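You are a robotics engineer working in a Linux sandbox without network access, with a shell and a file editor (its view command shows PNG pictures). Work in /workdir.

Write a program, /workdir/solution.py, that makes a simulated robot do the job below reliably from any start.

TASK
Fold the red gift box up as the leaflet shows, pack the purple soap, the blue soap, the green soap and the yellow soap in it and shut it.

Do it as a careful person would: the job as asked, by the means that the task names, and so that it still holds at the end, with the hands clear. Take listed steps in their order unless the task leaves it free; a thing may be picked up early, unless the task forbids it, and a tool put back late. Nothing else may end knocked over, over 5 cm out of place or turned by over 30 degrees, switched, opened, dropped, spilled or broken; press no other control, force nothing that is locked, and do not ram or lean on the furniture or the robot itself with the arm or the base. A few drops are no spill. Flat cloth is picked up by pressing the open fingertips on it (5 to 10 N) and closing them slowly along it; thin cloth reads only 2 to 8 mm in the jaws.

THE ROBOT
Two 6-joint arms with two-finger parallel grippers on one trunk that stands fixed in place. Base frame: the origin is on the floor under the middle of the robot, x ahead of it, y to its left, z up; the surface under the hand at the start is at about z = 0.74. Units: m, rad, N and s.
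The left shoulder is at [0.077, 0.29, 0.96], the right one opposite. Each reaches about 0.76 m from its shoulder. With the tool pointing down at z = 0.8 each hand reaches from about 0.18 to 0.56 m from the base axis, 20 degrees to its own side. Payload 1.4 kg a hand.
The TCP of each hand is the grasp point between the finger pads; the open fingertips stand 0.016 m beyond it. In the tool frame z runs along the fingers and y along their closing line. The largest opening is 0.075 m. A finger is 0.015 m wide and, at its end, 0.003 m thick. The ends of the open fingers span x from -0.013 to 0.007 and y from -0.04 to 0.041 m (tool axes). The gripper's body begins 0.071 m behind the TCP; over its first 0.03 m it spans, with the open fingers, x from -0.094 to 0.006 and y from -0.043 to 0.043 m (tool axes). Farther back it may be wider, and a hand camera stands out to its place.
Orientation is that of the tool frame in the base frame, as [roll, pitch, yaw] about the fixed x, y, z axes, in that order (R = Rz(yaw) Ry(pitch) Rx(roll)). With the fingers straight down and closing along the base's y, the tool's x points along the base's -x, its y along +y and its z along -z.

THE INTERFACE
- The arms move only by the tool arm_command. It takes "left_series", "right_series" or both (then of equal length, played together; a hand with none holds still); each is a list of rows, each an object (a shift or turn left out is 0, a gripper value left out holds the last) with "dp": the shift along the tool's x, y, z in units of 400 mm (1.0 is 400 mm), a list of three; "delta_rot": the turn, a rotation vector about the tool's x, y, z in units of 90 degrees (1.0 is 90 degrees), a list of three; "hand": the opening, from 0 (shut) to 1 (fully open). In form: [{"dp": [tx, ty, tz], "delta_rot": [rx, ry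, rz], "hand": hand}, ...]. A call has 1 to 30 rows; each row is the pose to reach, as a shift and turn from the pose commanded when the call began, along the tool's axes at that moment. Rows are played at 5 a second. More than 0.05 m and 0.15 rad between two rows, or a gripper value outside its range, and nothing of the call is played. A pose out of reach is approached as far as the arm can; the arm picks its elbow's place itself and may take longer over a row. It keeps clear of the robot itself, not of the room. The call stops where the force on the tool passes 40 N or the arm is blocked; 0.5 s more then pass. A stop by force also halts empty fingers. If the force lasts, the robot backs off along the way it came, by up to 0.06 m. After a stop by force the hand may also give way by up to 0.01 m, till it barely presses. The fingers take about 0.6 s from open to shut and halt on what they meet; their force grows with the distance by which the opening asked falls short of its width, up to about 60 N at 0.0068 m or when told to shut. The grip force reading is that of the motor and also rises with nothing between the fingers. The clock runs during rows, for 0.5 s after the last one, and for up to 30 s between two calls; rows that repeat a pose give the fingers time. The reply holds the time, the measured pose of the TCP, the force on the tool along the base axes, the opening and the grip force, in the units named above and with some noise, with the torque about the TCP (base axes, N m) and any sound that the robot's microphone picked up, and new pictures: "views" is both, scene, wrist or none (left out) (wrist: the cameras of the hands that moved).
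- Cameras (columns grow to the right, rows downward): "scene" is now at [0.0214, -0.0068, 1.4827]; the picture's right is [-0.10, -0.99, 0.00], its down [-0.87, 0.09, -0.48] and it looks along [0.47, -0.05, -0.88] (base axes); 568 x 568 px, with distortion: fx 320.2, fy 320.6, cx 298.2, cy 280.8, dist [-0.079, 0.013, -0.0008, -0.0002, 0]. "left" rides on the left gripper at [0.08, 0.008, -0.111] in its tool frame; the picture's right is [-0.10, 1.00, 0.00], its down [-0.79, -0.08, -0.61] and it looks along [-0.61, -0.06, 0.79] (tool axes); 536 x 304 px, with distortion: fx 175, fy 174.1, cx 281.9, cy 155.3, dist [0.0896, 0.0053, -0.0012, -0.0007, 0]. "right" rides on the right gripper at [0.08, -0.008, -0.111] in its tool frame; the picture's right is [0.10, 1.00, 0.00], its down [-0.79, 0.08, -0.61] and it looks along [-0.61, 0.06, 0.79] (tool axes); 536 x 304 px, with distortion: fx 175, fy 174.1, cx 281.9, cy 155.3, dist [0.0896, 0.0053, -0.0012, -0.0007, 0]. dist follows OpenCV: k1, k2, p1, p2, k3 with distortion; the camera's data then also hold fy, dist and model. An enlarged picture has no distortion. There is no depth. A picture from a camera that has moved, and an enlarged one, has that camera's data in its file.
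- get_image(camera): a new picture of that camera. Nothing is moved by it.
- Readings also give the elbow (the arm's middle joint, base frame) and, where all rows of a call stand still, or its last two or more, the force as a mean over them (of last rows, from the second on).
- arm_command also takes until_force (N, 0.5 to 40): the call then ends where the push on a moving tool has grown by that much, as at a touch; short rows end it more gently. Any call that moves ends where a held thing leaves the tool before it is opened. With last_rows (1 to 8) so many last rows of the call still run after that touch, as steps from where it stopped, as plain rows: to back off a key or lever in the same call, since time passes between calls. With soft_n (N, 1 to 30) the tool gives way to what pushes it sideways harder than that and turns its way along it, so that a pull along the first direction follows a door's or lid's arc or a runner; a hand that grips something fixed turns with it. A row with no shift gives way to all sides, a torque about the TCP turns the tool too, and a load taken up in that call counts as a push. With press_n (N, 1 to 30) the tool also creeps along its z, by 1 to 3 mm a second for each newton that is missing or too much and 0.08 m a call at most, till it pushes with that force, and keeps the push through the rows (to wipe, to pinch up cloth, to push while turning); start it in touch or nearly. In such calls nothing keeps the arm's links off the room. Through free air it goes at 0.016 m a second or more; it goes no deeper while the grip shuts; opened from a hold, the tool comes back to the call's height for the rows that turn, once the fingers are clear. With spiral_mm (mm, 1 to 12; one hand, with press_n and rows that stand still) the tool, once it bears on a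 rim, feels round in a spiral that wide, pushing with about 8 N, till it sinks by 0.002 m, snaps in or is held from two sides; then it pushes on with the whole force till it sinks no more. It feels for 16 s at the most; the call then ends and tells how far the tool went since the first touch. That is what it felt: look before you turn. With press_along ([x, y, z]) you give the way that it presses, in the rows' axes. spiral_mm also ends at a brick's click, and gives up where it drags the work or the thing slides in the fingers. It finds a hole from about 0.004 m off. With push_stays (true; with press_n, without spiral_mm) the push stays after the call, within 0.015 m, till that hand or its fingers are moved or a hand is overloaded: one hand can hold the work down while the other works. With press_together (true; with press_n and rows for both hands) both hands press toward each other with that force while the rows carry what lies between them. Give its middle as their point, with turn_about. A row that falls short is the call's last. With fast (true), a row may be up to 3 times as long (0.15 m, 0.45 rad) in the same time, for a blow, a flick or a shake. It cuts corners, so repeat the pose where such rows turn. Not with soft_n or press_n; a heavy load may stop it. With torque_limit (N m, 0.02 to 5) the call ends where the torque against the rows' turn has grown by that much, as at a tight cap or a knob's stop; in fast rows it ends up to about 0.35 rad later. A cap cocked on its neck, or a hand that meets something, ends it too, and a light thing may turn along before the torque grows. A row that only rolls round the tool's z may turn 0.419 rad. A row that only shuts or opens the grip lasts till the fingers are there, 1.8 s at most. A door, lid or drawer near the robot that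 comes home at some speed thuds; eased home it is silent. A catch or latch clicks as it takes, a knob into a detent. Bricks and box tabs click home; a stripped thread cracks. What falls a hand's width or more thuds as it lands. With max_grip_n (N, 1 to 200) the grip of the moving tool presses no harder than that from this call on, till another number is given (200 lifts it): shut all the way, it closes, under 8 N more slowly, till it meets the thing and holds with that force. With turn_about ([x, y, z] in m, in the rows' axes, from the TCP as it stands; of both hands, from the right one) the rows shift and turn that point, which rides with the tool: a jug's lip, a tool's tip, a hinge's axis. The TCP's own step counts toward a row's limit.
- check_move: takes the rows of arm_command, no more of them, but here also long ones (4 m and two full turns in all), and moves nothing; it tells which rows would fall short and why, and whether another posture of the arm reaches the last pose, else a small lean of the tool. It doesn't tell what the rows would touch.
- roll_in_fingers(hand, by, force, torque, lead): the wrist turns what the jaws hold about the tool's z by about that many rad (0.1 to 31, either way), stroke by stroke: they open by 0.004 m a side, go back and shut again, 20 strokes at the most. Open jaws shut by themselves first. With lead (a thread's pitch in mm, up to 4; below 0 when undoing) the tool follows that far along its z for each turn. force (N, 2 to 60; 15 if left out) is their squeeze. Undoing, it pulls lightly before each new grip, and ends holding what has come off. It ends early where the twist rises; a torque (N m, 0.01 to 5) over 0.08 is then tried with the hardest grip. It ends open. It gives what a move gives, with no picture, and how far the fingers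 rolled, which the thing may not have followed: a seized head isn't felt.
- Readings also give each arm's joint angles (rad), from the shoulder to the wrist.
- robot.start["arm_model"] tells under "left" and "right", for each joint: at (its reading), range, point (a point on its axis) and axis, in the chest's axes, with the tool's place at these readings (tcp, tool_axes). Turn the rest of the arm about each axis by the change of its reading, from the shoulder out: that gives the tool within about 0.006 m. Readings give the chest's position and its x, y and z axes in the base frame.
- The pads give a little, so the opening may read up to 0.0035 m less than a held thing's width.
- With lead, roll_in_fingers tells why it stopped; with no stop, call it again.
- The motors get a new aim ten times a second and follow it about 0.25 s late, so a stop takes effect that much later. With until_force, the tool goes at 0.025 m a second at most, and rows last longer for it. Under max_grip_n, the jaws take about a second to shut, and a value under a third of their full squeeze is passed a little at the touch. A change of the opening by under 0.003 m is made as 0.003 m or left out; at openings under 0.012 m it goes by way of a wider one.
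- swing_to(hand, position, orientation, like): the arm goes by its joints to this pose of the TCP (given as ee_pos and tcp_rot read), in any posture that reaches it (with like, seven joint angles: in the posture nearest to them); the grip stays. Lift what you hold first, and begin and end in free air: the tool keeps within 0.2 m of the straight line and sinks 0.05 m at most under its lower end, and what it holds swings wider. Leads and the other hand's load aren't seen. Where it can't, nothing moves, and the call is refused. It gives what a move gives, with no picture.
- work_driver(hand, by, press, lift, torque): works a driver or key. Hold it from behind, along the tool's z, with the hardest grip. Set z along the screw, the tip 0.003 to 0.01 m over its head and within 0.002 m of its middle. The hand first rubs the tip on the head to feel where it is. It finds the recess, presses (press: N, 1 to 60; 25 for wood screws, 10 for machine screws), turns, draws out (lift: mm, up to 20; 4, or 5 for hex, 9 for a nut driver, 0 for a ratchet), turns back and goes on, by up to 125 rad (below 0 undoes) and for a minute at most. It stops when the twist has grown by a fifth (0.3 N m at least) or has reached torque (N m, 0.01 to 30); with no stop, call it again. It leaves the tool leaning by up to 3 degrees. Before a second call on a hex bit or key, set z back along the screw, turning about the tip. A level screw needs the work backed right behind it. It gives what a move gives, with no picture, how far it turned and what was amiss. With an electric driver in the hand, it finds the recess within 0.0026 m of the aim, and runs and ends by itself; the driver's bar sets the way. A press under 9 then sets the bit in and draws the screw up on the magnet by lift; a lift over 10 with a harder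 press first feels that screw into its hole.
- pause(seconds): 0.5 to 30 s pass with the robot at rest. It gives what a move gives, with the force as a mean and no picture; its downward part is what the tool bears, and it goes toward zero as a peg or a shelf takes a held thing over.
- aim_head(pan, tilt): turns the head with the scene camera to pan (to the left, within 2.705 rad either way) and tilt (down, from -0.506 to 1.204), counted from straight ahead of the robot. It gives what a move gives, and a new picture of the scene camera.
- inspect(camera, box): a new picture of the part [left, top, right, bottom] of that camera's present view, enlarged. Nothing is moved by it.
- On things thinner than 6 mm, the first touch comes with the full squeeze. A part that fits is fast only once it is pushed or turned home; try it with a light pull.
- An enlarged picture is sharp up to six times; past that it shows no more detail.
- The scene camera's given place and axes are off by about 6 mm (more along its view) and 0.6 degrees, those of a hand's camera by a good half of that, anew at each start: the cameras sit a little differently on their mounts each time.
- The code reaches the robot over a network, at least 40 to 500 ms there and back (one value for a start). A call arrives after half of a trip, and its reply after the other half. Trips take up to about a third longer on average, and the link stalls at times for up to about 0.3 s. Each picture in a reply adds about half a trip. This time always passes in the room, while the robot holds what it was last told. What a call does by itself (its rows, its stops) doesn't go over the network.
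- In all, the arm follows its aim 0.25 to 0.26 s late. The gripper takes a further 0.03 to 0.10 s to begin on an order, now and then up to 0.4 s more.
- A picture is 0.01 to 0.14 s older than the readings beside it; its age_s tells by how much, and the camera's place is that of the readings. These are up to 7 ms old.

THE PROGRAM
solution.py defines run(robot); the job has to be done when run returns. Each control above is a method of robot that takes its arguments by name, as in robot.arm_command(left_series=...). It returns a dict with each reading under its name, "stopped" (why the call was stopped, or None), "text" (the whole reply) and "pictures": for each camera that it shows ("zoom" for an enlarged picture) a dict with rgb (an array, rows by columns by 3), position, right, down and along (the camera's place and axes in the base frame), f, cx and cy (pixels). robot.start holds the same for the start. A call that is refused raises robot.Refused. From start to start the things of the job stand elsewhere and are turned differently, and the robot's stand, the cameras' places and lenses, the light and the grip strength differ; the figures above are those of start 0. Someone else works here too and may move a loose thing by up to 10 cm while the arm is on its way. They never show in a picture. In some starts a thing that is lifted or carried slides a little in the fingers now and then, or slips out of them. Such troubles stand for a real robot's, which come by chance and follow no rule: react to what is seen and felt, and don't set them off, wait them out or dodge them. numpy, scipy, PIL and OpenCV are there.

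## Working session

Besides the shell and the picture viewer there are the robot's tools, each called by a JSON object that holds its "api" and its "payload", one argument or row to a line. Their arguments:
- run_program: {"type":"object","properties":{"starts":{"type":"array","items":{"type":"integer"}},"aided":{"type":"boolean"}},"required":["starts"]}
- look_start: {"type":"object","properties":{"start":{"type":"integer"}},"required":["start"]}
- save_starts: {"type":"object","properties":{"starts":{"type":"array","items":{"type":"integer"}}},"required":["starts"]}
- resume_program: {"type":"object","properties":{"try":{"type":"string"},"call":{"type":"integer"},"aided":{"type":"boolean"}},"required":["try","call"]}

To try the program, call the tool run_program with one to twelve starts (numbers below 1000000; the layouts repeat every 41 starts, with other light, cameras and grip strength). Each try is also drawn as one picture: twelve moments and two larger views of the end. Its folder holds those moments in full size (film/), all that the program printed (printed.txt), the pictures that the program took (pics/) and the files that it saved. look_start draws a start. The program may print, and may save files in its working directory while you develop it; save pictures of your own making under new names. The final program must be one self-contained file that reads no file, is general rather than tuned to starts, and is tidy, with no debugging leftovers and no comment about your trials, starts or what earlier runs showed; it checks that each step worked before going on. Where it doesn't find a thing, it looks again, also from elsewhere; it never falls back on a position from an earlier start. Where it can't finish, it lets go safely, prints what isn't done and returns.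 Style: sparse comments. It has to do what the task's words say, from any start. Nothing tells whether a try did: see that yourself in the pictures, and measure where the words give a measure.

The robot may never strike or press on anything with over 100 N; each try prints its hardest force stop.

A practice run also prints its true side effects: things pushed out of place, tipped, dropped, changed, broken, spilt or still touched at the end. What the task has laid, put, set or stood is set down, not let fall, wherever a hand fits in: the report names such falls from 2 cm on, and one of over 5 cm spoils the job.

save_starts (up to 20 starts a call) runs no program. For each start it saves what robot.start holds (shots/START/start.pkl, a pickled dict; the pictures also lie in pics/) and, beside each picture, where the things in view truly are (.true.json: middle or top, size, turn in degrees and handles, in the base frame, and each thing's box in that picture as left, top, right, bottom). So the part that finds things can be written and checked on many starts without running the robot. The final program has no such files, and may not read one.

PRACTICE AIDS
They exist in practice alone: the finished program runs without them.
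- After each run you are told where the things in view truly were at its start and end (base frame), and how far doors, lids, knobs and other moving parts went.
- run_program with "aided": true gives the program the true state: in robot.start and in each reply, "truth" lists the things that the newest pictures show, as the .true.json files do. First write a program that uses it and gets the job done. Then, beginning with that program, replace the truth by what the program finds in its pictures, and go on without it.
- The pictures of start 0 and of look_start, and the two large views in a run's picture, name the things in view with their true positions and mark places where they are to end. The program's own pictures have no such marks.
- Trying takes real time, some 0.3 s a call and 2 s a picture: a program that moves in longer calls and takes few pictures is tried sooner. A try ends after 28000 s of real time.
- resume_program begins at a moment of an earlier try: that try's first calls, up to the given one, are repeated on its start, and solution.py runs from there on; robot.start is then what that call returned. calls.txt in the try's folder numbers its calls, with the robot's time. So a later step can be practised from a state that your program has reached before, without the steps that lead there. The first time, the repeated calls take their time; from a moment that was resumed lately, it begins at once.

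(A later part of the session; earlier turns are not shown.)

```bash
cd /workdir && cat src/l_soap.py; cat dev/harness.py dev/x_full.py; cat /tmp/dry.log | tail -50; ps aux | grep python | head
```

```text
SPOTS = [(x, y) for y in (42, -25) for x in (-40, 40)]
OPEN_FOR_SOAP, SHUT_ON_SOAP, OFF_SOAP = 0.07, 0.03, 0.055


def soap_grips():
    """Poses of a hand in a soap's axes; the jaws close across its width."""
    flip, tilt, along = every((0, 180), range(-49, 50, 7), (-0.013, 0, 0.013))
    R = turn(flip[:, None] * DEG * UP) @ turn(tilt[:, None] * DEG * EY) @ np.diag([-1.0, 1, -1])
    height = -0.005 + 0.007 * np.abs(np.sin(tilt * DEG))
    return pose(np.c_[along, 0 * along, height], R), -np.abs(tilt) / 14 - np.abs(along) * 100


def stances(T, rolls, pitches=(0,)):
    """A soap at T, also tipped a little with one edge still down."""
    roll, pitch = every(rolls, pitches) * DEG
    R = turn(roll[:, None] * EX) @ turn(pitch[:, None] * EY)
    return T @ pose(UP * (np.abs(R[:, 2]) @ SOAP / 2 - SOAP[2] / 2)[:, None], R), -(np.abs(roll) + np.abs(pitch)) * 12


def soap_points(T):
    return apply(T, every((-0.5, -0.17, 0.17, 0.5), (-0.5, 0, 0.5), (-0.5,)).T * SOAP)


def lowest_way(rig, name, hand, postures, grip):
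    """The hand's poses by way of these postures, each as low as is clear; or None."""
    arm = rig.arm[hand]
    counts = np.abs(np.diff(postures, axis=0)).max(1) / 0.1 + np.linalg.norm(np.diff(arm.at(postures)[:, :3, 3], axis=0), axis=1) / 0.025
    poses = arm.at(np.concatenate([np.linspace(a, b, int(n) + 3) for a, b, n in zip(postures, postures[1:], counts)]))
    under = np.array([soap_points(T) for T in poses @ inv(grip)])
    drop = UP * (TABLE - under[..., 2].min(1))[:, None]
    poses, under = shifted(poses, drop), under + drop[:, None]
    if rig.room.depth(under.mean(1)).min() < 0.03:
        return None
    blocks = rig.box.blocks() + rig.room.soap_blocks([name]) + rig.room.fixtures
    heights = np.full(len(poses), np.inf)
    for height in (0.015, 0.036, 0.066, 0.085):
        todo = np.flatnonzero(np.isinf(heights))
        todo = todo[distances(under[todo] + height * UP, blocks).min(1) > 0.012 + 0.013 * (height < 0.03)] if len(todo) else todo
        if len(todo):
            heights[todo[rig.merit(hand, shifted(poses[todo], height * UP), SOAP[1], without=[name]) > 1]] = height
    if np.isinf(heights).any():
        return None
    heights = np.max([np.pad(heights, 2, "edge")[i:i + len(heights)] for i in range(5)], 0)
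    return shifted(poses, heights[:, None] * UP)


def carry_way(rig, name, hand, first, last, grip):
    """A way from above the soap to above its goal: straight, or round what stands between."""
    a, b = rig.arm[hand].solve(np.array([first, last]))
    middle, aside = rig.arm[hand].at((a + b) / 2), np.cross(UP, unit(gap(first, last)[:3] + 1e-6))
    for detour in (None, 0.06, -0.06, 0.12, -0.12, 0.19, -0.19):
        via = [] if detour is None else [rig.arm[hand].solve(shifted(middle, detour * aside))]
        way = lowest_way(rig, name, hand, np.array([a, *via, b]), grip)
        if way is not None:
            return way
    return None


def plan_carry(rig, name, start, goals, likings):
    """The best way to take a soap to one of these poses: the hand, its poses on the way and the goal."""
    grips, liking = soap_grips()
    starts, start_liking = stances(start, (0, -11, 11))
    options = []
    for hand in SIDE:
        merit = rig.merit(hand, starts[:, None] @ grips, OPEN_FOR_SOAP, without=[name], touching=True)
        value = np.where(merit > 0, np.minimum(merit, 8) + start_liking[:, None] + liking, -99)
        mine = []
        for g in np.argsort(-value.max(0))[:max(24, 6000 // len(goals))]:
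            s = np.argmax(value[:, g])
            if value[s, g] < -90:
                break
            merit = rig.merit(hand, goals @ grips[g], OFF_SOAP, without=[name], touching=True)
            total = np.where(merit > 0, np.minimum(merit, 8) + likings + value[s, g], -99)
            mine += [(total[k], hand, g, s, k) for k in np.argsort(-total)[:2] if total[k] > -90]
        options += sorted(mine, reverse=True)[:14]
    for _, hand, g, s, k in sorted(options, reverse=True):
        first, last = starts[s] @ grips[g], goals[k] @ grips[g]
        way = carry_way(rig, name, hand, first, last, grips[g])
        if way is not None:
            return hand, first, way, last, goals[k]
    return None


def carry(rig, name, hand, first, way, last, goal):
    def holding():
        return SOAP[1] - 0.007 < rig.width(hand) < SOAP[1] + 0.008

    rig.travel(hand, shifted(first, 0.05 * UP), OPEN_FOR_SOAP)
    offset = soap_offset(rig, name, hand)
    if offset is not None:
        first = offset @ first
        down = between(shifted(first, 0.05 * UP), first, 0.015) + [first] + [(first, SHUT_ON_SOAP)] * 4
        across = between(first, way[0], 0.015) + list(way[1:])
        lower = between(way[-1], shifted(last, 0.001 * UP), 0.012) + [last]
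        if all(rig.play({hand: rows}) and holding() for rows in (down, across, lower)):
            rig.play({hand: [(last, OFF_SOAP)] * 4 + between(last, shifted(last, 0.07 * UP), 0.02)})
            rig.room.soaps[name] = level(goal, TABLE + 2 * HALF_CARD * in_tray(rig.box, goal))
        else:
            if holding():
                rig.move(hand, shifted(rig.where(hand), -0.08 * UP), step=0.008, until_force=12)
            rig.back_off(hand)
    rig.stand_aside(hand)
    see_soaps(rig)


def packed(box, T):
    """Whether a soap lies flat in the tray and leaves room for the wings and the flap."""
    P = apply(inv(box.T), soap_points(T)) / MM
    return np.abs(P[:, 0]).max() < 82 and P[:, 1].min() > -64 and P[:, 1].max() < 83 and P[:, 2].max() < 8


def table_spots(rig, name, passed):
    """Poses on the table that are clear of the other soaps and of these points."""
    room = rig.room
    middle = apply(inv(room.edge), [0.4, 0, 0])[1]
    depth, along, yaw = every(np.arange(0.045, 0.42, 0.025), middle + np.arange(-0.7, 0.7, 0.025), np.arange(0, 180, 30) * DEG)
    P = apply(room.edge, np.c_[depth, along, 0 * depth + SOAP[2] / 2])
    reach = np.min([np.hypot(P[:, 0] - 0.06, P[:, 1] - y) for y in (-0.3, 0.3)], 0)
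    near = (reach < 0.66) & (P[:, 0] > 0.26) & (distances(P, room.fixtures) > 0.08) & (room.depth(P) > 0.044)
    spots = pose(P[near], turn(yaw[near, None] * UP))
    P = np.array([soap_points(T) for T in spots])
    clear = cKDTree(passed[:, :2]).query(P[..., :2], distance_upper_bound=0.1)[0].min(1) > 0.022
    clear &= distances(P, room.soap_blocks([name])).min(1) > 0.028
    return spots[clear], reach[near][clear]


def set_down_at(rig, name, spots, liking):
    best = np.argsort(-liking)[:120]
    goals = np.concatenate([spots[best], spots[best] @ pose(R=turn(np.pi * UP))])
    plan = plan_carry(rig, name, rig.room.soaps[name], goals, np.tile(liking[best], 2)) if len(best) else None
    if plan:
        carry(rig, name, *plan)
    return bool(plan)


def park(rig, name, passed, toward):
    """Takes a soap to a free spot that is easy to reach and near the given point."""
    spots, reach = table_spots(rig, name, passed)
    return set_down_at(rig, name, spots, -np.maximum(reach - 0.48, 0) * 40 - np.linalg.norm(spots[:, :2, 3] - toward[:2], axis=1) * 15)


def draw_nearer(rig, name):
    """Draws a soap that no hand can take hold of toward the robot."""
    T, room = rig.room.soaps[name], rig.room
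    R = leaning(rig.rng, 4000, 68)
    poses = resting(T[:3, 3] + UP * SOAP[2] / 2 + np.zeros((len(R), 3)), R)
    blocks = rig.box.blocks() + room.soap_blocks([name]) + room.fixtures
    options = []
    for hand in SIDE:
        merit = rig.merit(hand, poses, 0, touching=True)
        ways = np.argsort(-merit)[:60]
        shoulder = unit([0.06 - T[0, 3], 0.3 * SIDE[hand] - T[1, 3], 0])
        for angle, length in every(np.arange(-60, 61, 15) * DEG, (0.03, 0.06, 0.09, 0.12)).T:
            shift = length * turn(angle * UP) @ shoulder
            P = soap_points(T) + UP * 0.003 + np.linspace(0.3, 1, 6)[:, None, None] * shift
            if distances(P, blocks).min() > 0.012 and room.depth(T[:3, 3] + shift) > 0.05:
                both = np.minimum(merit[ways], rig.merit(hand, shifted(poses[ways], shift), 0, touching=True))
                if both.max() > 0:
                    options.append((min(both.max(), 8) + shift @ shoulder * 100, hand, ways[np.argmax(both)], tuple(shift)))
    if not options:
        return False
    _, hand, k, shift = max(options)
    press(rig, hand, poses[k], 7, np.array(shift))
    rig.stand_aside(hand)
    room.soaps[name] = shifted(T, shift)
    see_soaps(rig)
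    return True


def clear_the_table(rig, now, later, toward):
    """Moves the soaps that lie where the box or the fingers will pass now, if it can be out of the later way too."""
    tree = cKDTree(now[:, :2])
    for _ in range(12):
        names = [name for name, T in rig.room.soaps.items()
                 if tree.query(soap_points(T)[:, :2])[0].min() < 0.012 and not (rig.box.angles["back"] > 20 and in_tray(rig.box, T))]
        names.sort(key=lambda name: rig.room.soaps[name][0, 3])
        if not (any(park(rig, name, later, toward) for name in names) or any(park(rig, name, now, toward) for name in names)
                or any(draw_nearer(rig, name) for name in names)):
            return


def free_spots(rig, name):
    """Poses in the tray that are clear of the other soaps, with how much they are liked."""
    box, goals, likings = rig.box, [], []
    for (x, y), flip in itertools.product(SPOTS, (0, np.pi)):
        T = pose(box.point(x, y, 3) + UP * SOAP[2] / 2, box.T[:3, :3] @ turn(flip * UP))
        if distances(soap_points(T) + 0.005 * UP, rig.room.soap_blocks([name])).min() > 0.002:
            poses, liking = stances(T, (0, -12, 12), (0, -9, 9, -18, 18))
            goals.append(poses)
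            likings.append(liking)
    return (np.concatenate(goals), np.concatenate(likings)) if goals else None


def pack_one(rig, name):
    spots = free_spots(rig, name)
    plan = spots and plan_carry(rig, name, rig.room.soaps[name], *spots)
    if plan:
        carry(rig, name, *plan)
    return bool(plan)


def hand_on(rig, name):
    """Takes a soap to a spot from which it can be packed, or else nearer to such a spot."""
    rim, goals = rim_of(rig.box), free_spots(rig, name)
    inside = apply(rig.box.T, every(*[np.arange(-0.1, 0.11, 0.02)] * 2, (0,)).T)
    spots, _ = table_spots(rig, name, np.r_[rim[rim[:, 2] < TABLE + 0.06], inside])
    grips, liking = soap_grips()
    handy = []
    for hand in SIDE if goals and len(spots) else ():
        ends = rig.merit(hand, goals[0][:, None] @ grips, OFF_SOAP, without=[name], touching=True)
        for g in np.argsort(-np.minimum(ends.max(0), 6) - liking)[:min(8, (ends.max(0) > 1).sum())]:
            merit = rig.merit(hand, spots @ grips[g], OPEN_FOR_SOAP, without=[name], touching=True)
            last = goals[0][np.argmax(ends[:, g])] @ grips[g]
            handy += [k for k in rig.rng.permutation(np.flatnonzero(merit > 7))[:12]
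                      if carry_way(rig, name, hand, spots[k] @ grips[g], last, grips[g]) is not None]
    if not handy:
        return False
    tree = cKDTree(spots[handy, :2, 3])
    away, now = tree.query(spots[:, :2, 3])[0], tree.query(rig.room.soaps[name][:2, 3])[0]
    nearer = away < now - 0.04
    return set_down_at(rig, name, spots[handy], np.zeros(len(handy))) or set_down_at(rig, name, spots[nearer], -30 * away[nearer])


def pack(rig):
    for _ in range(30):
        see_box(rig)
        names = [name for name, T in rig.room.soaps.items() if not packed(rig.box, T)]
        if not names:
            return
        names.sort(key=lambda name: np.linalg.norm(rig.room.soaps[name][:2, 3] - rig.box.T[:2, 3]))
        if not any(way(rig, name) for way in (pack_one, hand_on, draw_nearer) for name in names):
            break
    raise Failed("the soaps are not all in the box")
import pickle,base64,time,traceback
np.set_printoptions(precision=3,suppress=True,linewidth=200)
NAMES={'right side':'side+','left side':'side-','right front ear':'front ear+','left front ear':'front ear-','right back ear':'back ear+','left back ear':'back ear-','front wall':'front','wall top':'rim','inner wall':'inner','back wall':'back','lid':'lid','right lid wing':'wing+','left lid wing':'wing-','lid flap':'flap'}
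short=lambda n:n.replace('front ear','fe').replace('back ear','be')
LOGF=open('log.txt','w'); OBS=[]; BRIEF=[]; T_START=time.time()
def log(*a): print(*a,file=LOGF,flush=True)
def brief(s): BRIEF.append(s); log('##',s)
G=globals()
def hook(name,owner=None):
    def deco(f):
        old=getattr(owner,name) if owner else G.get(name)
        g=lambda *a,**k:f(old,*a,**k)
        if owner: setattr(owner,name,g)
        else: G[name]=g
    return deco
Rig.n=0; Rig.watch=None; Rig.truth=None
@hook('call',Rig)
def _(old,s,name,**k):
    r=old(s,name,**k); s.n+=1
    more=[l for l in r['text'].split('\n') if not l.startswith(('left_','right_','chest','head pan','clock')) and 'joints allow' not in l and not l.startswith('stops so far')]
    if more and name=='arm_command':
        log('  !',s.n,' | '.join(more)[:260]); t=' '.join(more)
        BRIEF.append('!%d:'%s.n+('slip' if 'held thing' in t else 'reach' if 'out of reach' in t else 'stop' if r['stopped'] else t.replace('heard: ','')[:14]))
    if 'truth' in r and r.get('pictures'): s.truth=r['truth']
    return r
def true_box(s,prior):
    T={t['name'][13:] or 'box':t for t in s.truth if t['name'].startswith('red')}; A={NAMES[k]:v['now'] for k,v in T.items() if k in NAMES}; P=prior.T
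    if 'box' in T: c=T['box']['centre']; P=lying(c[0],c[1],T['box']['yaw']*DEG)
    B=prior.but(A,P)
    if 'back' not in A and 'lid' in T:
        c=T['lid']['centre']; l=B.angles['lid']*DEG; y=apply(inv(P),c)[1]-0.0865
        B=B.but({'back':(np.arctan2(c[2]-0.7415,y)-np.arctan2(0.0816*np.sin(l),0.048+0.0816*np.cos(l)))/DEG})
    return B,set(A),T.get('box',{}).get('tilt',0)
def true_soaps(s): return [pose(t['centre'],turn([0,0,t['yaw']*DEG])) for t in s.truth if t['name']=='soap']
def fmt(B,names): return ','.join('%.0f'%B.angles[n] for n in names)
def keep(s,tag,pic,**more):
    OBS.append(dict(tag=tag,n=s.n,pic={**{k:v for k,v in pic.items() if k!='rgb'},'png':cv2.imencode('.png',pic['rgb'][:,:,::-1])[1].tobytes()},truth=s.truth,balls=s.balls(),skew=s.skew,white=s.white,room=pickle.dumps(s.room.__dict__),
        prior=s.box and (s.box.T,s.box.angles),reply={k:v for k,v in s.reply.items() if k not in('pictures','truth')},arm={h:(s.arm[h].errors,s.arm[h].mount) for h in SIDE},**more))
TAG=['survey',()]
@hook('view_of')
def _(old,s,camera,picture=None):
    if picture is not None and camera!='scene': return old(s,camera,picture)
    picture=picture or picture_of(s,camera)
    keep(s,TAG[0],picture,camera=camera,names=TAG[1]); return old(s,camera,picture)
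def picture_of(s,camera): return s.call('get_image',camera=camera)['pictures'][camera]
def tagged(name,tag):
    @hook(name)
    def _(old,s,*a):
        was=TAG[:]; TAG[:]=tag,a[0] if a else ()
        try: return old(s,*a)
        finally: TAG[:]=was
for _a in(('see_box','box'),('see_soaps','soaps'),('box_still_there','still'),('soap_offset','hover'),('calibrate','cal')): tagged(*_a)
< truncated lines 286-332 >
...wb'))
def restore(s):
    d=pickle.loads(base64.b64decode(STATE))
    for h in SIDE: s.arm[h].__dict__.update(d['arm'][h])
    s.room.__dict__.update(d.pop('room')); s.box=Box(*d.pop('box')); d.pop('arm'); s.scene=View.__new__(View); s.scene.__dict__.update(d.pop('scene')); s.__dict__.update(d)
def where_in(s,h):
    B=s.box.T; W=inv(B)@s.where(h); return (W[:3,3]*1000+[0,0,1.5])
RAW=[]
@hook('advance',Stroke)
def _(old,k,end):
    s=k.rig; job=s.job; W=k.work; R=s.box.T[:3,:3].T; i=lambda v:' '.join('%d'%round(x) for x in v)
    for e in [*range(k.done+CHUNK,end,CHUNK),end]:
        old(k,e); miss=k.miss(); j=e-1; mark=W.marks.get(e,''); t=''; B=None
        if k.helpers and AIDED and (WATCH==2 and mark not in('table','press') and k.loads[k.hand][j].any() or WATCH and (mark in('held','deepest','rolled','latch','ajar') or W.grips.get(e)==200) or WATCH==3):
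            s.truth=None; picture_of(s,'scene'); tr=s.truth or []; B,seen,tilt=true_box(s,s.box) if tr else (s.box,set(),0)
            if not set(job.moving)<=seen: picture_of(s,k.hand); s.truth=tr+[x for x in s.truth or [] if x['name'] not in {y['name'] for y in tr}]; B,seen,tilt=true_box(s,s.box)
            t='true %s d %s%s'%(','.join('%.0f'%B.angles[n] if n in seen else '?' for n in job.moving+[n for n in ALSO if n not in job.moving]),(R@(s.world@B.T-s.box.T)[:3,3]*1000).round()[:2],' tilt %s'%tilt if tilt else '')
        log('    ',s.n,j,mark,fmt(W.boxes[j],job.moving) if k.helpers else '',t,'w%.0f e[%s] L[%s] x[%s] F[%s] t%.0f'%(s.width(k.hand)*1e3,i(-R@miss*1000),i(R@k.loads[k.hand][j,:3]),i(R@k.extra),i(R@s.reply[k.hand+'_force']),s.trim[k.hand][2]*1e3),
            *['| e[%s] F[%s] t%.0f'%(i(R@(s.where(o)-k.poses[o][j])[:3,3]*1000),i(R@s.reply[o+'_force']),s.trim[o][2]*1e3) for o in k.helpers])
Rig.job=None
@hook('perform')
def _(old,s,job,h,a,b):
    checkpoint(s,'before '+job.moving[0]); z=job.work.poses[a,len(job.work.boxes)//3]; p=job.helper.poses[b,9]
    log('  job',job.moving[0],h,'z',z[:3,2].round(2),'x',z[:3,0].round(1),'p',(z[:2,3]*1e3).round(),'| pin',(p[:2,3]*1e3).round(),p[:3,2].round(2),'from',fmt(s.box,job.moving))
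    BRIEF.append(short(job.moving[-1] if len(job.moving)==1 else {3:job.moving[0],5:'roll'}[len(job.moving)] if 'lid' not in job.after or job.after['lid']<60 else 'lid')+h[0].upper())
    s.job=job; old(s,job,h,a,b); s.job=None
def edge_xy(s,T): return '%.0f,%.0f,%.0f'%(*(apply(inv(s.room.edge),T[:3,3])[:2]*1e3),wrap(np.arctan2(T[1,0],T[0,0])-np.arctan2(s.room.edge[1,0],s.room.edge[0,0])-np.pi)/DEG)
for _name in('tow_box','drag_blank'):
    @hook(_name)
    def _(old,s,goal,_name=_name): checkpoint(s,_name); log('  ',_name,edge_xy(s,s.box.T),'->',edge_xy(s,goal)); BRIEF.append(_name[:3]); old(s,goal)
@hook('carry')
def _(old,s,n,h,f,w,l,g):
    checkpoint(s,'carry'); log('  carry',n,h,edge_xy(s,s.room.soaps[n]),'->',edge_xy(s,g),'leans %.0f %.0f tip %.0f'%(lean_of(f),lean_of(l),np.arccos(min(1,g[2,2]))/DEG)); old(s,n,h,f,w,l,g)
    d=gap(g,s.room.soaps[n]); brief('%s%s(%.0f)'%('PK' if in_tray(s.box,g) else 'pk',h[0].upper(),np.linalg.norm(d[:2])*1e3)); log('     off',(g[:3,:3].T@d[:3]*1e3).round(),'%.0f'%(wrap(d[5],np.pi)/DEG))
@hook('press')
def _(old,s,h,T,f,shift=0*UP):
    if shift.any(): return old(s,h,T,f,shift)
    W=inv(s.box.T)@T; log('  press',h,(W[:3,3]*1e3).round(),'z',W[:3,2].round(2),'x',W[:3,0].round(2)); BRIEF.append('prs'); old(s,h,T,f)
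    if AIDED: picture_of(s,'scene'); log('     true',fmt(true_box(s,s.box)[0],['front','rim','inner']))
@hook('draw_nearer')
def _(old,s,n):
    T=s.room.soaps[n]; r=old(s,n)
    if r: brief('draw(%.0f)'%(np.linalg.norm(gap(T,s.room.soaps[n])[:2])*1e3))
    return r
@hook('plan_places')
def _(old,s,jobs):
    if not hasattr(s,'plan'): s.plan=old(s,jobs)
    log('plan',[(short(n),edge_xy(s,P@HOME)) for n,(P,_) in s.plan.items()]); return s.plan
def run(robot):
    if STATE:
        for h in(*SIDE,'scene'): robot.start.setdefault('pictures',{}).setdefault(h,dict(position=[0,0,0],right=[1,0,0],down=[0,1,0],along=[0,0,1],rgb=np.uint8(np.random.rand(8,8,3)*200)))
    G['AIDED']='truth' in robot.start; s=Rig(robot)
    if STATE: restore(s); G['survey']=G['calibrate']=lambda *a:None
    try: MAIN(s); brief('DONE')
    except (Failed,robot.Refused) as e: brief('FAILED %s'%e); log(traceback.format_exc())
    except Exception: brief('ERROR '+traceback.format_exc()[-700:])
    pickle.dump(OBS,open('obs.pkl','wb'))
    if LOOK_AWAY:
        try: s.robot.aim_head(pan=2.6,tilt=-0.4)
        except Exception: pass
    print(' '.join(BRIEF),'| n=%d clock=%.0f t=%.0f'%(s.n,s.reply['clock'],time.time()-T_START))
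CHUNK=99; LOOK_AWAY=False; WATCH=1; ALSO=[]; MAIN=lambda s:do_the_job(s)
WATCH=1
@hook('perform')
def _(old,s,job,h,a,b):
    roll='side+' in job.after and 'rim' in job.after; back='back' in job.after; lid=back and job.after['back']>60
    G.update(CHUNK=2 if lid or back else 99,WATCH=3 if lid else 2 if back else 1,ALSO=['front ear+','front ear-'] if roll else ['front','wing+','wing-','back ear+','back ear-'] if lid else []); old(s,job,h,a,b); G['CHUNK']=99
2 side-R park1L(70,294;0/0/0) park3L(45,394;50/49/0) tow[145,45] side+L fe+L tow[95,-45] fe-L frontL frontL frontL prs32,0.9 be-R tow[170,135] be+R wing+L wing-R flapR backR PACK1L(;0/0/0) PACK0L(;35/26/9) PACK3L(;21/32/15) draw2  PACK2L(;24/12/22) backR OK | rows 1926 calls 274 54s
3 drag[170,0]  side+L side-R fe+L park0L(45,359;0/0/0) tow[95,45] fe-L frontL frontL frontL prs32,0.9 be-R tow[170,225] be+R wing+L wing-R flapR backR PACK1L(;21/21/0) PACK0L(;21/21/0) draw2  draw2  draw2  draw2  draw2 draw3  draw2 draw3  draw2 draw3  draw2 draw3 FAILED the soaps are not all in the box | rows 1948 calls 301 33s
4 park2L(45,453;0/0/0) park0L(120,528;21/21/0) park3L(195,478;28/28/0) drag[145,180]  side+L side-R fe+L tow[95,135] fe-L frontL frontL frontL prs33,0.8 be-R tow[170,315] be+R wing+L wing-R flapR tow[170,270] backR PACK3L(;28/28/0) PACK2L(;14/14/0) PACK0L(;21/32/15) draw1  PACK1L(;7/14/12) backR OK | rows 2003 calls 292 41s
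5 side-R park0L(170,388;42/42/0) park2R(270,313;49/49/0) tow[145,45] side+L fe+L tow[95,-45] fe-R frontL frontL frontL prs10,1.0 be-R tow[120,225] be+R wing+L wing-R flapR backR PACK2R(;43/33/9) PACK1L(;28/28/0) park3R(270,238;36/35/0) draw3  draw0  PACK0L(;21/32/15) draw3  draw3  draw3  draw3  draw3  draw3  draw3  draw3 FAILED the soaps are not all in the box | rows 2286 calls 341 275s
6 side-R park3L(145,468;0/0/0) park2L(45,443;0/0/0) park0L(345,268;28/28/0) tow[170,225] side+L fe+L park1L(270,518;7/7/0) tow[145,225] fe-L frontL frontL frontL prs25,0.9 be+R be-R wing+L wing-R flapR backR PACK0L(;28/28/0) PACK2L(;0/0/0) PACK3L(;21/32/15) PACK1L(;7/14/12) backR OK | rows 2011 calls 275 46s
7 park0L(45,540;0/0/0) park2R(370,315;35/35/0) drag[170,180]  side+L park1L(120,440;0/0/0) tow[95,180] side-L park1L(245,215;0/0/0) fe-L park1R(195,-10;18/14/0) tow[145,225] fe+L frontL frontL frontL prs32,0.8 be+R be-R park1L(95,440;7/7/0) tow[220,315] wing+L wing-R flapR backR tow[220,315] PACK1L(;13/7/0) PACK0L(;21/21/0) draw2  draw2  draw2  draw2  draw2 draw3  PACK3L(;24/32/15) draw2 FAILED the soaps are not all in the box | rows 2332 calls 332 119s
8 park1L(45,452;13/7/0) park2R(395,252;36/35/0) drag[170,135]  side+L side-R park3L(220,377;35/35/0) fe+L tow[95,45] fe-L frontL frontL frontL prs39,0.9 be-R tow[95,270] be+R wing+L wing-R flapR backR PACK3L(;36/35/0) PACK1L(;14/14/0) PACK2R(;35/21/22) draw0  PACK0L(;21/32/15) backR OK | rows 2085 calls 289 41s
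9 park0L(45,436;0/0/0) side+L tow[95,45] side-R fe+L park1L(270,336;42/42/0) tow[95,45] fe-L frontL frontL frontL prs44,0.9 be-R tow[95,270] be+R wing+L wing-R flapR backR PACK2R(;28/28/0) PACK0L(;14/14/0) PACK3L(;36/26/9) PACK1R(;36/21/22) backR OK | rows 1985 calls 266 44s
10 side+L tow[145,0] side-R fe+L tow[95,-45] fe-L frontL frontL park2L(95,429;13/7/0) tow[145,135] frontL prs28,0.9 be-R park0L(45,504;14/14/0) tow[95,270] be+R wing+L wing-R flapR backR PACK2L(;0/0/0) PACK3L(;43/33/9) PACK0L(;21/32/15) PACK1L(;50/33/22) backR OK | rows 1966 calls 271 84s
11 side+L side-R fe+L park0L(45,410;11/0/0) tow[95,0] fe-L frontL frontL park1L(45,485;21/21/0) tow[170,180] frontL prs28,0.9 be+R be-R wing+L wing-R tow[170,180] flapR backR PACK2R(;42/33/9) PACK0L(;14/23/9) PACK3L(;43/33/9) PACK1L(;14/13/15) backR OK | rows 1981 calls 267 43s
12 side+L side-L park0L(220,233;7/7/0) fe+L tow[145,-225] fe-L frontL frontL frontL prs34,0.8 be+R be-R tow[120,0] wing+R wing-R flapR backR PACK0L(;0/0/0) PACK1L(;7/7/0) PACK3L(;21/32/15) PACK2L(;13/14/12) backR OK | rows 1835 calls 259 37s
13 park0R(370,265;28/28/0) park2L(195,515;35/35/0) park3L(270,465;42/42/0) drag[145,225]  side+L side-R fe+L tow[95,135] fe-L frontL frontL frontL prs32,0.9 be-R tow[170,315] be+R wing+L wing-R flapR backR PACK1L(;0/0/0) PACK3L(;43/33/9) PACK2L(;28/30/12) draw0  draw0  draw0  draw0  draw0  draw0  draw0  draw0  draw0  draw0  draw0  draw0  draw0  draw0  draw0  draw0  draw0  draw0  draw0  draw0  draw0  draw0  draw0  draw0  draw0  draw0  draw0  draw0  FAILED the soaps are not all in the box | rows 3353 calls 520 53s
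15 drag[145,-45]  side+L side-R fe+L tow[95,-90] fe-L frontL frontL park0L(45,373;0/0/0) tow[120,45] frontL prs13,1.0 be-R tow[170,135] be+R wing+L wing-R flapR backR PACK1L(;30/28/0) draw2  draw2  draw2 draw0  draw2 draw0 draw3  draw2 draw0 draw3  draw2 draw0 draw3 FAILED the soaps are not all in the box | rows 1787 calls 284 54s
16 park0L(45,478;13/7/0) park1L(195,478;42/42/0) draw3  draw3  draw3  draw3  draw3 draw3 draw3 draw3 FAILED there is no way to fold the side+ | rows 360 calls 48 52s
17 park0L(145,510;0/0/0) drag[145,135]  side+L park2L(45,510;35/35/0) tow[120,180] side-R park1L(70,410;0/0/0) fe+L tow[120,90] fe-L frontL frontL frontL prs24,0.9 be+R be-R park3L(245,535;7/7/0) tow[245,315] wing+L wing-R flapR tow[195,270] backR PACK1L(;7/7/0) PACK0L(;28/28/0) PACK3L(;21/32/15) PACK2L(;14/13/15) backR OK | rows 2134 calls 291 43s
18 side-R tow[145,0] side+L fe+L park0L(195,383;35/35/0) tow[95,0] fe-L frontL frontL park1L(45,408;14/14/0) tow[170,180] frontL prs32,0.8 be+R be-R wing+L wing-R tow[170,180] flapR backR PACK2R(;30/28/0) PACK3R(;50/49/0) PACK0L(;35/35/0) PACK1L(;14/13/15) backR OK | rows 1947 calls 269 51s
19 side+L tow[95,0] side-R fe+L park0L(245,370;0/0/0) park3L(45,345;28/28/0) tow[145,45] fe-L frontL frontL frontL prs20,0.9 be+R be-R park2L(195,470;0/0/0) tow[170,225] wing+L wing-R flapR backR PACK0L(;14/14/0) PACK3L(;7/7/0) PACK1L(;21/32/15) PACK2L(;7/14/12) backR OK | rows 2049 calls 272 41s
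20 side+L side-R fe+L tow[120,-90] fe-L frontL frontL park2R(320,237;35/35/0) draw3  park3L(45,462;18/14/0) tow[170,135] frontL prs32,0.8 be+R be-R wing+L wing-R tow[170,135] flapR backR PACK1L(;7/7/0) PACK2R(;28/28/0) PACK3L(;42/33/9) draw0  draw0  draw0  draw0 FAILED the soaps are not all in the box | rows 2090 calls 286 49s
21 park2L(245,402;0/0/0) park3L(45,377;0/0/0) drag[145,90]  side+L tow[120,90] side-R fe+L park0L(195,502;42/42/0) tow[120,90] fe-L frontL frontL park1L(95,477;0/0/0) frontL prs32,0.9 be-R tow[170,225] be+R wing+L wing-R flapR backR PACK2L(;0/0/0) PACK3L(;7/7/0) PACK1L(;21/32/15) PACK0L(;7/14/12) backR OK | rows 2123 calls 288 44s
22 park0L(45,396;0/0/0) side+L park2R(395,221;28/28/0) tow[145,45] side-R fe+L park1L(220,421;35/35/0) tow[95,90] fe-L frontL frontL frontL prs32,0.9 be-R tow[170,270] be+R wing+L wing-R flapR backR PACK3R(;36/17/18) PACK1L(;30/28/0) PACK0L(;21/21/0) PACK2R(;21/30/9) backR OK | rows 1969 calls 271 44s
23 park2L(145,350;21/21/0) drag[170,45]  side+L side-R fe+L tow[95,0] fe-L frontL frontL frontL prs33,0.8 be-R park0L(45,450;49/49/0) tow[170,180] be+R wing+L wing-R flapR tow[170,135] backR PACK2L(;21/21/0) PACK3L(;7/7/0) PACK1L(;43/33/9) PACK0L(;21/12/22) backR OK | rows 1877 calls 273 30s
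24 park2L(45,477;0/0/0) park3R(395,277;35/35/0) draw0  park0R(295,402;42/42/0) drag[120,225]  side+L side-R fe+L tow[95,90] fe-L frontL frontL frontL prs44,0.9 be-R tow[95,315] be+R wing+L wing-R flapR backR PACK2L(;0/0/0) PACK0R(;42/33/9) PACK3R(;35/28/15) draw1  PACK1L(;13/14/12) backR OK | rows 2170 calls 298 36s
25 park0L(45,392;0/0/0) drag[145,90]  side+L side-R fe+L park1L(120,467;28/28/0) tow[95,45] fe-L frontL frontL frontL prs33,0.8 be-R tow[170,225] be+R wing+L wing-R flapR tow[170,180] backR PACK3L(;30/28/0) PACK0L(;14/14/0) PACK1L(;42/33/9) draw2  draw2  draw2 FAILED the soaps are not all in the box | rows 1776 calls 278 43s
26 side-L tow[145,0] side+L fe+L tow[145,-270] fe-L frontL frontL frontL prs34,0.8 be+R be-R tow[145,-90] wing+R wing-R flapR backR PACK0L(;0/0/0) PACK1L(;7/7/0) PACK3L(;21/32/15) PACK2L(;7/14/12) backR OK | rows 1963 calls 258 50s
27 side+L side-R fe+L park3L(70,405;0/0/0) park2L(45,480;14/14/0) tow[95,90] fe-L frontL frontL frontL prs33,0.8 be-R park1L(220,430;42/42/0) tow[170,270] be+R wing+L wing-R flapR tow[195,225] backR PACK0L(;42/42/0) PACK1L(;30/28/0) PACK3L(;21/32/15) PACK2L(;14/13/22) backR OK | rows 1948 calls 271 31s
28 side+L side-R fe+L park0L(45,462;0/0/0) park1L(145,487;28/28/0) tow[95,0] fe-L frontL frontL tow[120,135] frontL prs28,0.9 be-R tow[170,225] be+R wing+L wing-R flapR backR PACK3L(;24/21/0) PACK2R(;36/28/15) PACK1L(;42/33/9) draw0  draw0 FAILED the soaps are not all in the box | rows 1762 calls 264 46s
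29 park0L(145,439;0/0/0) drag[170,135]  side+L tow[95,90] side-R fe+L fe-L frontL frontL frontL prs20,1.0 be+R be-R park3L(70,364;50/49/0) tow[245,315] wing+L wing-R flapR backR PACK2L(;7/7/0) PACK0L(;28/28/0) PACK3L(;21/32/15) draw1  draw1  draw1  draw1  draw1  draw1  draw1  draw1  draw1  draw1  draw1  draw1  draw1  draw1  draw1  draw1  draw1  draw1  draw1  draw1  draw1  draw1  draw1  draw1  draw1  draw1  draw1  draw1  FAILED the soaps are not all in the box | rows 3608 calls 516 50s
30 park0L(245,433;28/28/0) park2R(370,233;21/21/0) drag[145,180]  side+L side-R fe+L tow[95,90] fe-L frontL frontL frontL prs32,0.9 tow[95,135] be-R draw1  draw1  draw1  draw1 tow[220,135] draw1  draw1  draw1 tow[195,180] draw1 be+R park1L(220,-42;14/14/0) FAILED there is no way to fold the wing+ | rows 1482 calls 213 86s
31 side+L side-R fe+L tow[95,-90] fe-L frontL frontL tow[95,-45] frontL prs39,0.9 be-R park0R(270,208;42/42/0) park3R(145,333;49/49/0) tow[120,180] be+R wing+L wing-R flapR backR PACK0R(;30/30/12) PACK3L(;30/28/0) PACK1L(;42/33/9) draw2  PACK2L(;50/33/22) backR OK | rows 2073 calls 274 53s
agent    10328  0.0  0.0   4320  2672 ?        S    14:04   0:00 grep python
```

```bash
cd /workdir && sed -n 52,100p dev/harness.py | cut -c1-260; grep -n "CK" runs/075_start1/log.txt | tail -12; for s in 26 21 0 4 9; do echo $s; grep "CK.*before front$" runs/075_start$s/log.txt | head -2;  grep "CK" runs/075_start$s/log.txt | tail -12 | tr '\n' ';'; echo; done
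```

```text
for _a in(('see_box','box'),('see_soaps','soaps'),('box_still_there','still'),('soap_offset','hover'),('calibrate','cal')): tagged(*_a)
Rig.world=np.eye(4)
@hook('survey')
def _(old,s):
    old(s); r=s.room; f=inv(r.edge)@r.leaflet[0][0]
    if s.truth: s.world=s.box.T@inv(true_box(s,s.box)[0].T)
    log('survey edge %.0f %.1f deep %.0f ends %.0f %.0f leaflet %.0f %.0f'%(r.edge[:3,3]@r.edge[:3,0]*1e3,np.arctan2(r.edge[1,0],r.edge[0,0])/DEG,r.deep*1e3,r.ends[0]*1e3,r.ends[1]*1e3,f[0,3]*1e3-100,f[1,3]*1e3),'skew',(gap(np.eye(4),s.skew)*1e3).round(),'worl
@hook('see_box')
def _(old,s,names=()):
    was=s.box; mf=[]; keepf=G['find_box']
    def fb(*a): r=keepf(*a); mf.append(round(float(r[1]),2)); return r
    G['find_box']=fb
    try: old(s,names)
    finally: G['find_box']=keepf
    B=s.box; d=gap(was.T,B.T); X,seen,tilt=true_box(s,B) if s.truth else (B,set(),0); e=gap(s.world@X.T,B.T)
    log('  box',s.n,edge_xy(s,B.T),'moved',(B.T[:3,:3].T@d[:3]*1e3).round()[:2],'%.1f'%(d[5]/DEG),'err',(e[:2]*1e3).round(),'%.1f'%(e[5]/DEG),mf,'tilt %s'%tilt if tilt else '',' '.join('%s %.0f%s'%(short(n),B.angles[n],'/%.0f'%X.angles[n] if n in seen else '')
    names=list(names)
    if names: BRIEF[-1]+='='+fmt(B,names[:3] if 'side' not in names[0] else names[:1])
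    bad=[short(n)+'%.0f/%.0f'%(B.angles[n],X.angles[n]) for n in seen if abs(B.angles[n]-X.angles[n])>9]
    if bad: brief('VIS[%s]'%' '.join(bad))
@hook('see_soaps')
def _(old,s):
    was=dict(s.room.soaps); old(s); S=true_soaps(s) if s.truth else []
    for n,T in s.room.soaps.items():
        m=np.linalg.norm(gap(was[n],T)[:2]) if n in was else 1; U=min(S+[T@pose([1,0,0])],key=lambda U:np.linalg.norm((s.world@U)[:2,3]-T[:2,3])); e=gap(s.world@U,T)
        if m>0.006 or 0.006<np.linalg.norm(e[:3])<0.9: log('  soap',n,edge_xy(s,T),'moved %.0f'%(m*1e3),'err',(e[:3]*1e3).round(),'%.0f'%(wrap(e[5],np.pi)/DEG),[t['tilt'] for t in s.truth or [] if t['name']=='soap' and t['tilt']])
@hook('box_still_there')
def _(old,s):
    r=old(s)
    if not r: brief('boxmoved')
    return r
@hook('soap_offset')
def _(old,s,n,h):
    r=old(s,n,h); T=s.room.soaps[n]
    if r is None: brief('soapgone')
    else: d=gap(T,r@T); log('     offset',(T[:3,:3].T@d[:3]*1e3).round()[:2],'%.0f'%(d[5]/DEG))
    return r
CALS=[]
@hook('fit_camera')
def _(old,*a): r=old(*a); CALS.append(round(r[1]*1e3,1)); return r
@hook('calibrate')
def _(old,s,h):
    CALS.clear(); old(s,h); a=s.arm[h]
    log('cal',h,len(a.views),(a.errors[:6]/DEG).round(1),(a.errors[6:9]*1e3).round(1),(a.errors[12:]*1e3).round(1),'res',*[round(1e3*np.linalg.norm((a.camera(r)@inv(a.mount)-v@inv(a.mount))[:3,3]),1) for r,v in a.views],'mf',*CALS)
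    brief('cal%d'%len(a.views))
def state(s): return pickle.dumps({**{k:v for k,v in s.__dict__.items() if k not in('robot','reply','arm','room','box','truth','watch','job','scene','last_look')},'scene':{k:s.scene.__dict__[k] for k in('T','f','centre','dist','size')},'arm':{h:s.arm[h].__dict
def checkpoint(s,tag):
    open(f'ck{s.n}.pkl','wb').write(state(s)); log('CK',s.n,tag,'t=%.0f clock=%.0f'%(time.time()-T_START,s.reply['clock'])); pickle.dump(OBS,open('obs.pkl','wb'))
def restore(s):
68:CK 129 before side- t=469 clock=268
94:CK 163 before front ear+ t=560 clock=330
104:CK 179 tow_box t=616 clock=362
108:CK 184 before front ear- t=648 clock=392
118:CK 200 before front t=688 clock=420
127:CK 215 before front t=726 clock=447
136:CK 230 before front t=764 clock=475
145:CK 245 before front t=799 clock=503
154:CK 260 before front t=841 clock=530
168:CK 281 carry t=895 clock=569
173:CK 291 tow_box t=923 clock=592
177:CK 296 before front t=954 clock=609
26
CK 190 before front ear+ t=720 clock=400;CK 205 tow_box t=778 clock=432;CK 211 before front ear- t=817 clock=466;CK 226 before front t=860 clock=497;CK 240 before front t=900 clock=524;CK 254 before front t=940 clock=552;CK 268 before front t=984 clock=581;CK 282 before front t=1034 clock=611;CK 296 before front t=1079 clock=639;CK 310 before front t=1125 clock=668;CK 324 before front t=1162 clock=696;CK 338 before front t=1199 clock=725;
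21
CK 186 before front ear- t=589 clock=342;CK 202 tow_box t=624 clock=366;CK 207 before front ear+ t=647 clock=385;CK 223 before front t=685 clock=409;CK 238 before front t=728 clock=437;CK 253 before front t=763 clock=460;CK 268 before front t=795 clock=483;CK 283 before front t=835 clock=510;CK 298 before front t=870 clock=533;CK 313 before front t=905 clock=556;CK 328 before front t=944 clock=580;CK 343 before front t=987 clock=608;
0
CK 189 carry t=593 clock=348;CK 197 tow_box t=620 clock=370;CK 202 before front ear- t=651 clock=389;CK 216 before front t=687 clock=413;CK 233 before front t=726 clock=438;CK 246 before front t=758 clock=461;CK 259 before front t=796 clock=488;CK 272 before front t=829 clock=510;CK 285 before front t=862 clock=534;CK 299 before front t=895 clock=559;CK 314 before front t=928 clock=582;CK 327 before front t=963 clock=605;
4
CK 220 tow_box t=830 clock=475;CK 225 tow_box t=848 clock=487;CK 230 before front ear- t=882 clock=500;CK 245 before front t=935 clock=544;CK 259 before front t=979 clock=571;CK 273 before front t=1029 clock=601;CK 287 before front t=1070 clock=627;CK 300 before front t=1115 clock=653;CK 314 before front t=1156 clock=684;CK 328 before front t=1192 clock=710;CK 344 before front t=1243 clock=750;CK 358 before front t=1283 clock=778;
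9
CK 187 carry t=580 clock=327;CK 195 tow_box t=612 clock=352;CK 200 before front ear- t=634 clock=366;CK 215 before front t=673 clock=391;CK 228 before front t=704 clock=413;CK 242 before front t=736 clock=436;CK 256 before front t=771 clock=459;CK 270 before front t=806 clock=483;CK 284 before front t=843 clock=508;CK 297 before front t=883 clock=533;CK 311 before front t=916 clock=558;CK 324 before front t=950 clock=579;
```

```bash
cd /workdir && awk '/job front /{c++} c>=1' runs/075_start1/log.txt | cut -c1-200 | tail -75
```

```text
  job front left z [ 0.    0.14 -0.99] x [1. 0. 0.] p [   0. -161.] | pin [-23.  18.] [-0.05  0.16 -0.99] from 3,1,0
     249 4  0,0,0  w50 e[-1 -1 0] L[0 0 0] x[0 0 0] F[0 -1 1] t0 | e[0 -3 -1] F[-1 -1 8] t-1
     250 6 table 0,0,0  w50 e[-1 -1 2] L[0 0 -4] x[0 0 0] F[-5 1 9] t-0 | e[0 -3 -1] F[-1 -2 8] t-1
     251 8 table 0,0,0  w50 e[-1 -2 0] L[0 0 -13] x[0 0 0] F[-1 0 18] t-0 | e[0 -3 -1] F[0 -1 21] t-0
     253 17 held 6,9,7 true 8,6,5 d [-1. -1.] w51 e[2 2 -1] L[0 9 -1] x[0 0 0] F[0 -10 -1] t-0 | e[2 -2 -1] F[0 3 18] t-0
     254 26  7,25,13  w44 e[-1 -1 -1] L[0 0 0] x[0 0 0] F[-1 2 -1] t-0 | e[2 0 -1] F[0 0 -1] t-0
  box 257 143,42,21 moved [0. 0.] 0.2 err [-2.  1.] 0.1 [0.02]  front 5 side+ 83/81 fe+ 78 be+ -32/-14 side- 80/81 fe- 75 be- -35/-34
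## VIS[be+-32/-14]
CK 260 before front t=841 clock=530
  job front left z [-0.17  0.14 -0.98] x [ 1.   0.  -0.2] p [   0. -159.] | pin [-22.  36.] [ 0.17 -0.58 -0.8 ] from 5,0,0
     264 4  5,2,2  w50 e[-2 -2 0] L[0 0 0] x[0 0 0] F[0 0 1] t-1 | e[2 3 0] F[0 4 17] t1
     265 6 table 5,2,2  w50 e[0 -3 2] L[0 0 -5] x[0 0 0] F[0 -1 12] t-1 | e[1 3 0] F[0 1 6] t1
     267 16 held 15,14,11 true 11,7,6 d [-2.  0.] w46 e[3 -6 -5] L[0 6 -1] x[0 0 0] F[0 -7 0] t-1 | e[1 3 0] F[0 1 20] t1
     268 17  20,21,13  w41 e[3 -7 -1] L[0 4 -1] x[1 -1 5] F[2 -7 -1] t-1 | e[1 4 -1] F[0 -1 24] t1
     269 18  29,27,13  w36 e[3 -7 3] L[0 3 0] x[0 1 5] F[1 -7 2] t-1 | e[2 3 0] F[0 1 21] t1
     270 19  43,30,11  w30 e[2 8 2] L[0 4 -1] x[0 3 0] F[6 -6 1] t-1 | e[1 3 0] F[-1 2 17] t1
     271 20  58,32,10  w30 e[2 9 0] L[0 3 -2] x[-1 1 0] F[7 -7 2] t-1 | e[3 4 -1] F[-1 0 22] t1
     272 21  72,32,10  w30 e[1 1 -1] L[0 3 -2] x[-1 -1 0] F[7 -7 1] t-1 | e[5 5 -1] F[-2 -1 22] t1
     274 22 deepest 84,32,10 true 71,48,14 d [-2.  0.] w30 e[0 0 0] L[0 2 -3] x[-2 -1 1] F[5 -5 2] t-1 | e[4 5 -2] F[-1 -1 22] t1
     275 30  43,30,11  w30 e[-1 2 -3] L[0 0 0] x[0 0 0] F[0 0 0] t-1 | e[-1 0 2] F[1 0 -2] t1
  box 278 144,42,20 moved [-1.  0.] -0.1 err [-1.  0.] -0.1 [0.02]  front 35 rim 26 inner 4 side+ 82 fe+ 78 be+ -32/-14 side- 81/81 fe- 75/74 be- -35/-34
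## VIS[be+-32/-14]
CK 281 carry t=895 clock=569
  carry yellow left 138,485,42 -> 120,659,45 leans 35 35 tip 0
     offset [ 1. -5.] -1
## pkL(6)
     off [-2.  5.  0.] -0
CK 291 tow_box t=923 clock=592
   tow_box 144,42,20 -> 145,263,0
  box 296 148,262,-0 moved [-3.  1.] -0.1 err [ 0. -1.] -0.6 [0.02]  front 33 rim 24 inner 4 side+ 81 fe+ 79/78 be+ -29/-14 side- 81/82 fe- 74 be- -35/-34
## VIS[be+-29/-14]
CK 296 before front t=954 clock=609
  job front left z [-0.34  0.   -0.94] x [ 0.9  0.  -0.3] p [ 46. -77.] | pin [-35.  69.] [ 0.28 -0.36 -0.89] from 33,24,4
     300 4  33,24,4  w60 e[0 -1 3] L[0 0 0] x[0 0 0] F[-1 -1 1] t-1 | e[-2 2 0] F[-1 -2 9] t-0
     302 14 rolled 90,62,106 true 89,96,63,90,90 d [ 0. -0.] w19 e[-2 2 5] L[0 0 0] x[0 0 0] F[5 1 11] t-3 | e[0 2 -1] F[1 -1 25] t0
     303 18  90,90,90  w15 e[-2 5 4] L[0 0 0] x[0 0 0] F[1 -2 14] t-3 | e[0 2 -1] F[-1 0 25] t0
     305 26 latch 90,90,90 true 89,82,85,90,90 d [ 0. -0.] w17 e[-4 4 4] L[0 0 -7] x[0 0 0] F[2 1 18] t-3 | e[1 1 -3] F[-1 0 -2] t0
  press right [-60. -82.  55.] z [ 0.28 -0.36 -0.89] x [ 0.1   0.93 -0.34]
     307 2    w0 e[-1 -1 1] L[0 0 0] x[0 0 0] F[-1 -6 0] t-1
     308 4 press   w0 e[-4 5 -5] L[0 0 -9] x[0 0 0] F[-1 -2 10] t-2
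     309 6 press   w0 e[-2 5 -7] L[0 0 -23] x[0 0 0] F[-1 2 27] t-2
     310 10    w0 e[0 0 -4] L[0 0 0] x[0 0 0] F[1 3 -2] t-2
     true 89,81,86
  press right [-60. -78.  55.] z [ 0.28 -0.36 -0.89] x [ 0.1   0.93 -0.34]
     313 2    w0 e[0 0 3] L[0 0 0] x[0 0 0] F[0 0 1] t0
     314 4 press   w0 e[-3 14 -16] L[0 0 -9] x[0 0 0] F[0 -1 1] t-2
     315 6 press   w0 e[-10 33 -39] L[0 0 -23] x[0 0 0] F[0 1 0] t-4
     316 10    w0 e[-3 1 -12] L[0 0 0] x[0 0 0] F[1 -1 -2] t-9
     true 89,80,87
  press right [-60. -86.  55.] z [ 0.28 -0.36 -0.89] x [ 0.1   0.93 -0.34]
     319 2    w0 e[-3 -1 2] L[0 0 0] x[0 0 0] F[0 0 1] t-0
     320 4 press   w0 e[-3 4 -2] L[0 0 -9] x[0 0 0] F[-3 -1 12] t-2
     321 6 press   w0 e[-1 6 -5] L[0 0 -23] x[0 0 0] F[-1 2 26] t-2
     322 10    w0 e[0 2 -7] L[0 0 0] x[0 0 0] F[0 0 -1] t-2
     true 89,79,88
  ! 326 heard: thud
  box 332 -32,-77,-145 moved [-342. -175.] -145.0 err [-227. -349.] 107.4 [0.5, 0.73, 0.84] tilt 166 front 89 rim 85 inner 94 side+ 89 fe+ 90 be+ -29 side- 89 fe- 90 be- -35
## FAILED there is no way to fold the back ear+
Traceback (most recent call last):
  File "solution.py", line 2441, in run
    try: MAIN(s); brief('DONE')
         ~~~~^^^
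  File "solution.py", line 2449, in <lambda>
    CHUNK=99; LOOK_AWAY=False; WATCH=1; ALSO=[]; MAIN=lambda s:do_the_job(s)
                                                               ~~~~~~~~~~^^^
  File "solution.py", line 2273, in do_the_job
    fold(rig, name, jobs, plan)
    ~~~~^^^^^^^^^^^^^^^^^^^^^^^
  File "solution.py", line 2258, in fold
    job, way = get_ready(rig, name, jobs, plan, tries)
               ~~~~~~~~~^^^^^^^^^^^^^^^^^^^^^^^^^^^^^^
  File "solution.py", line 2251, in get_ready
    raise Failed(f"there is no way to fold the {name}")
<run_path>.Failed: there is no way to fold the back ear+
```

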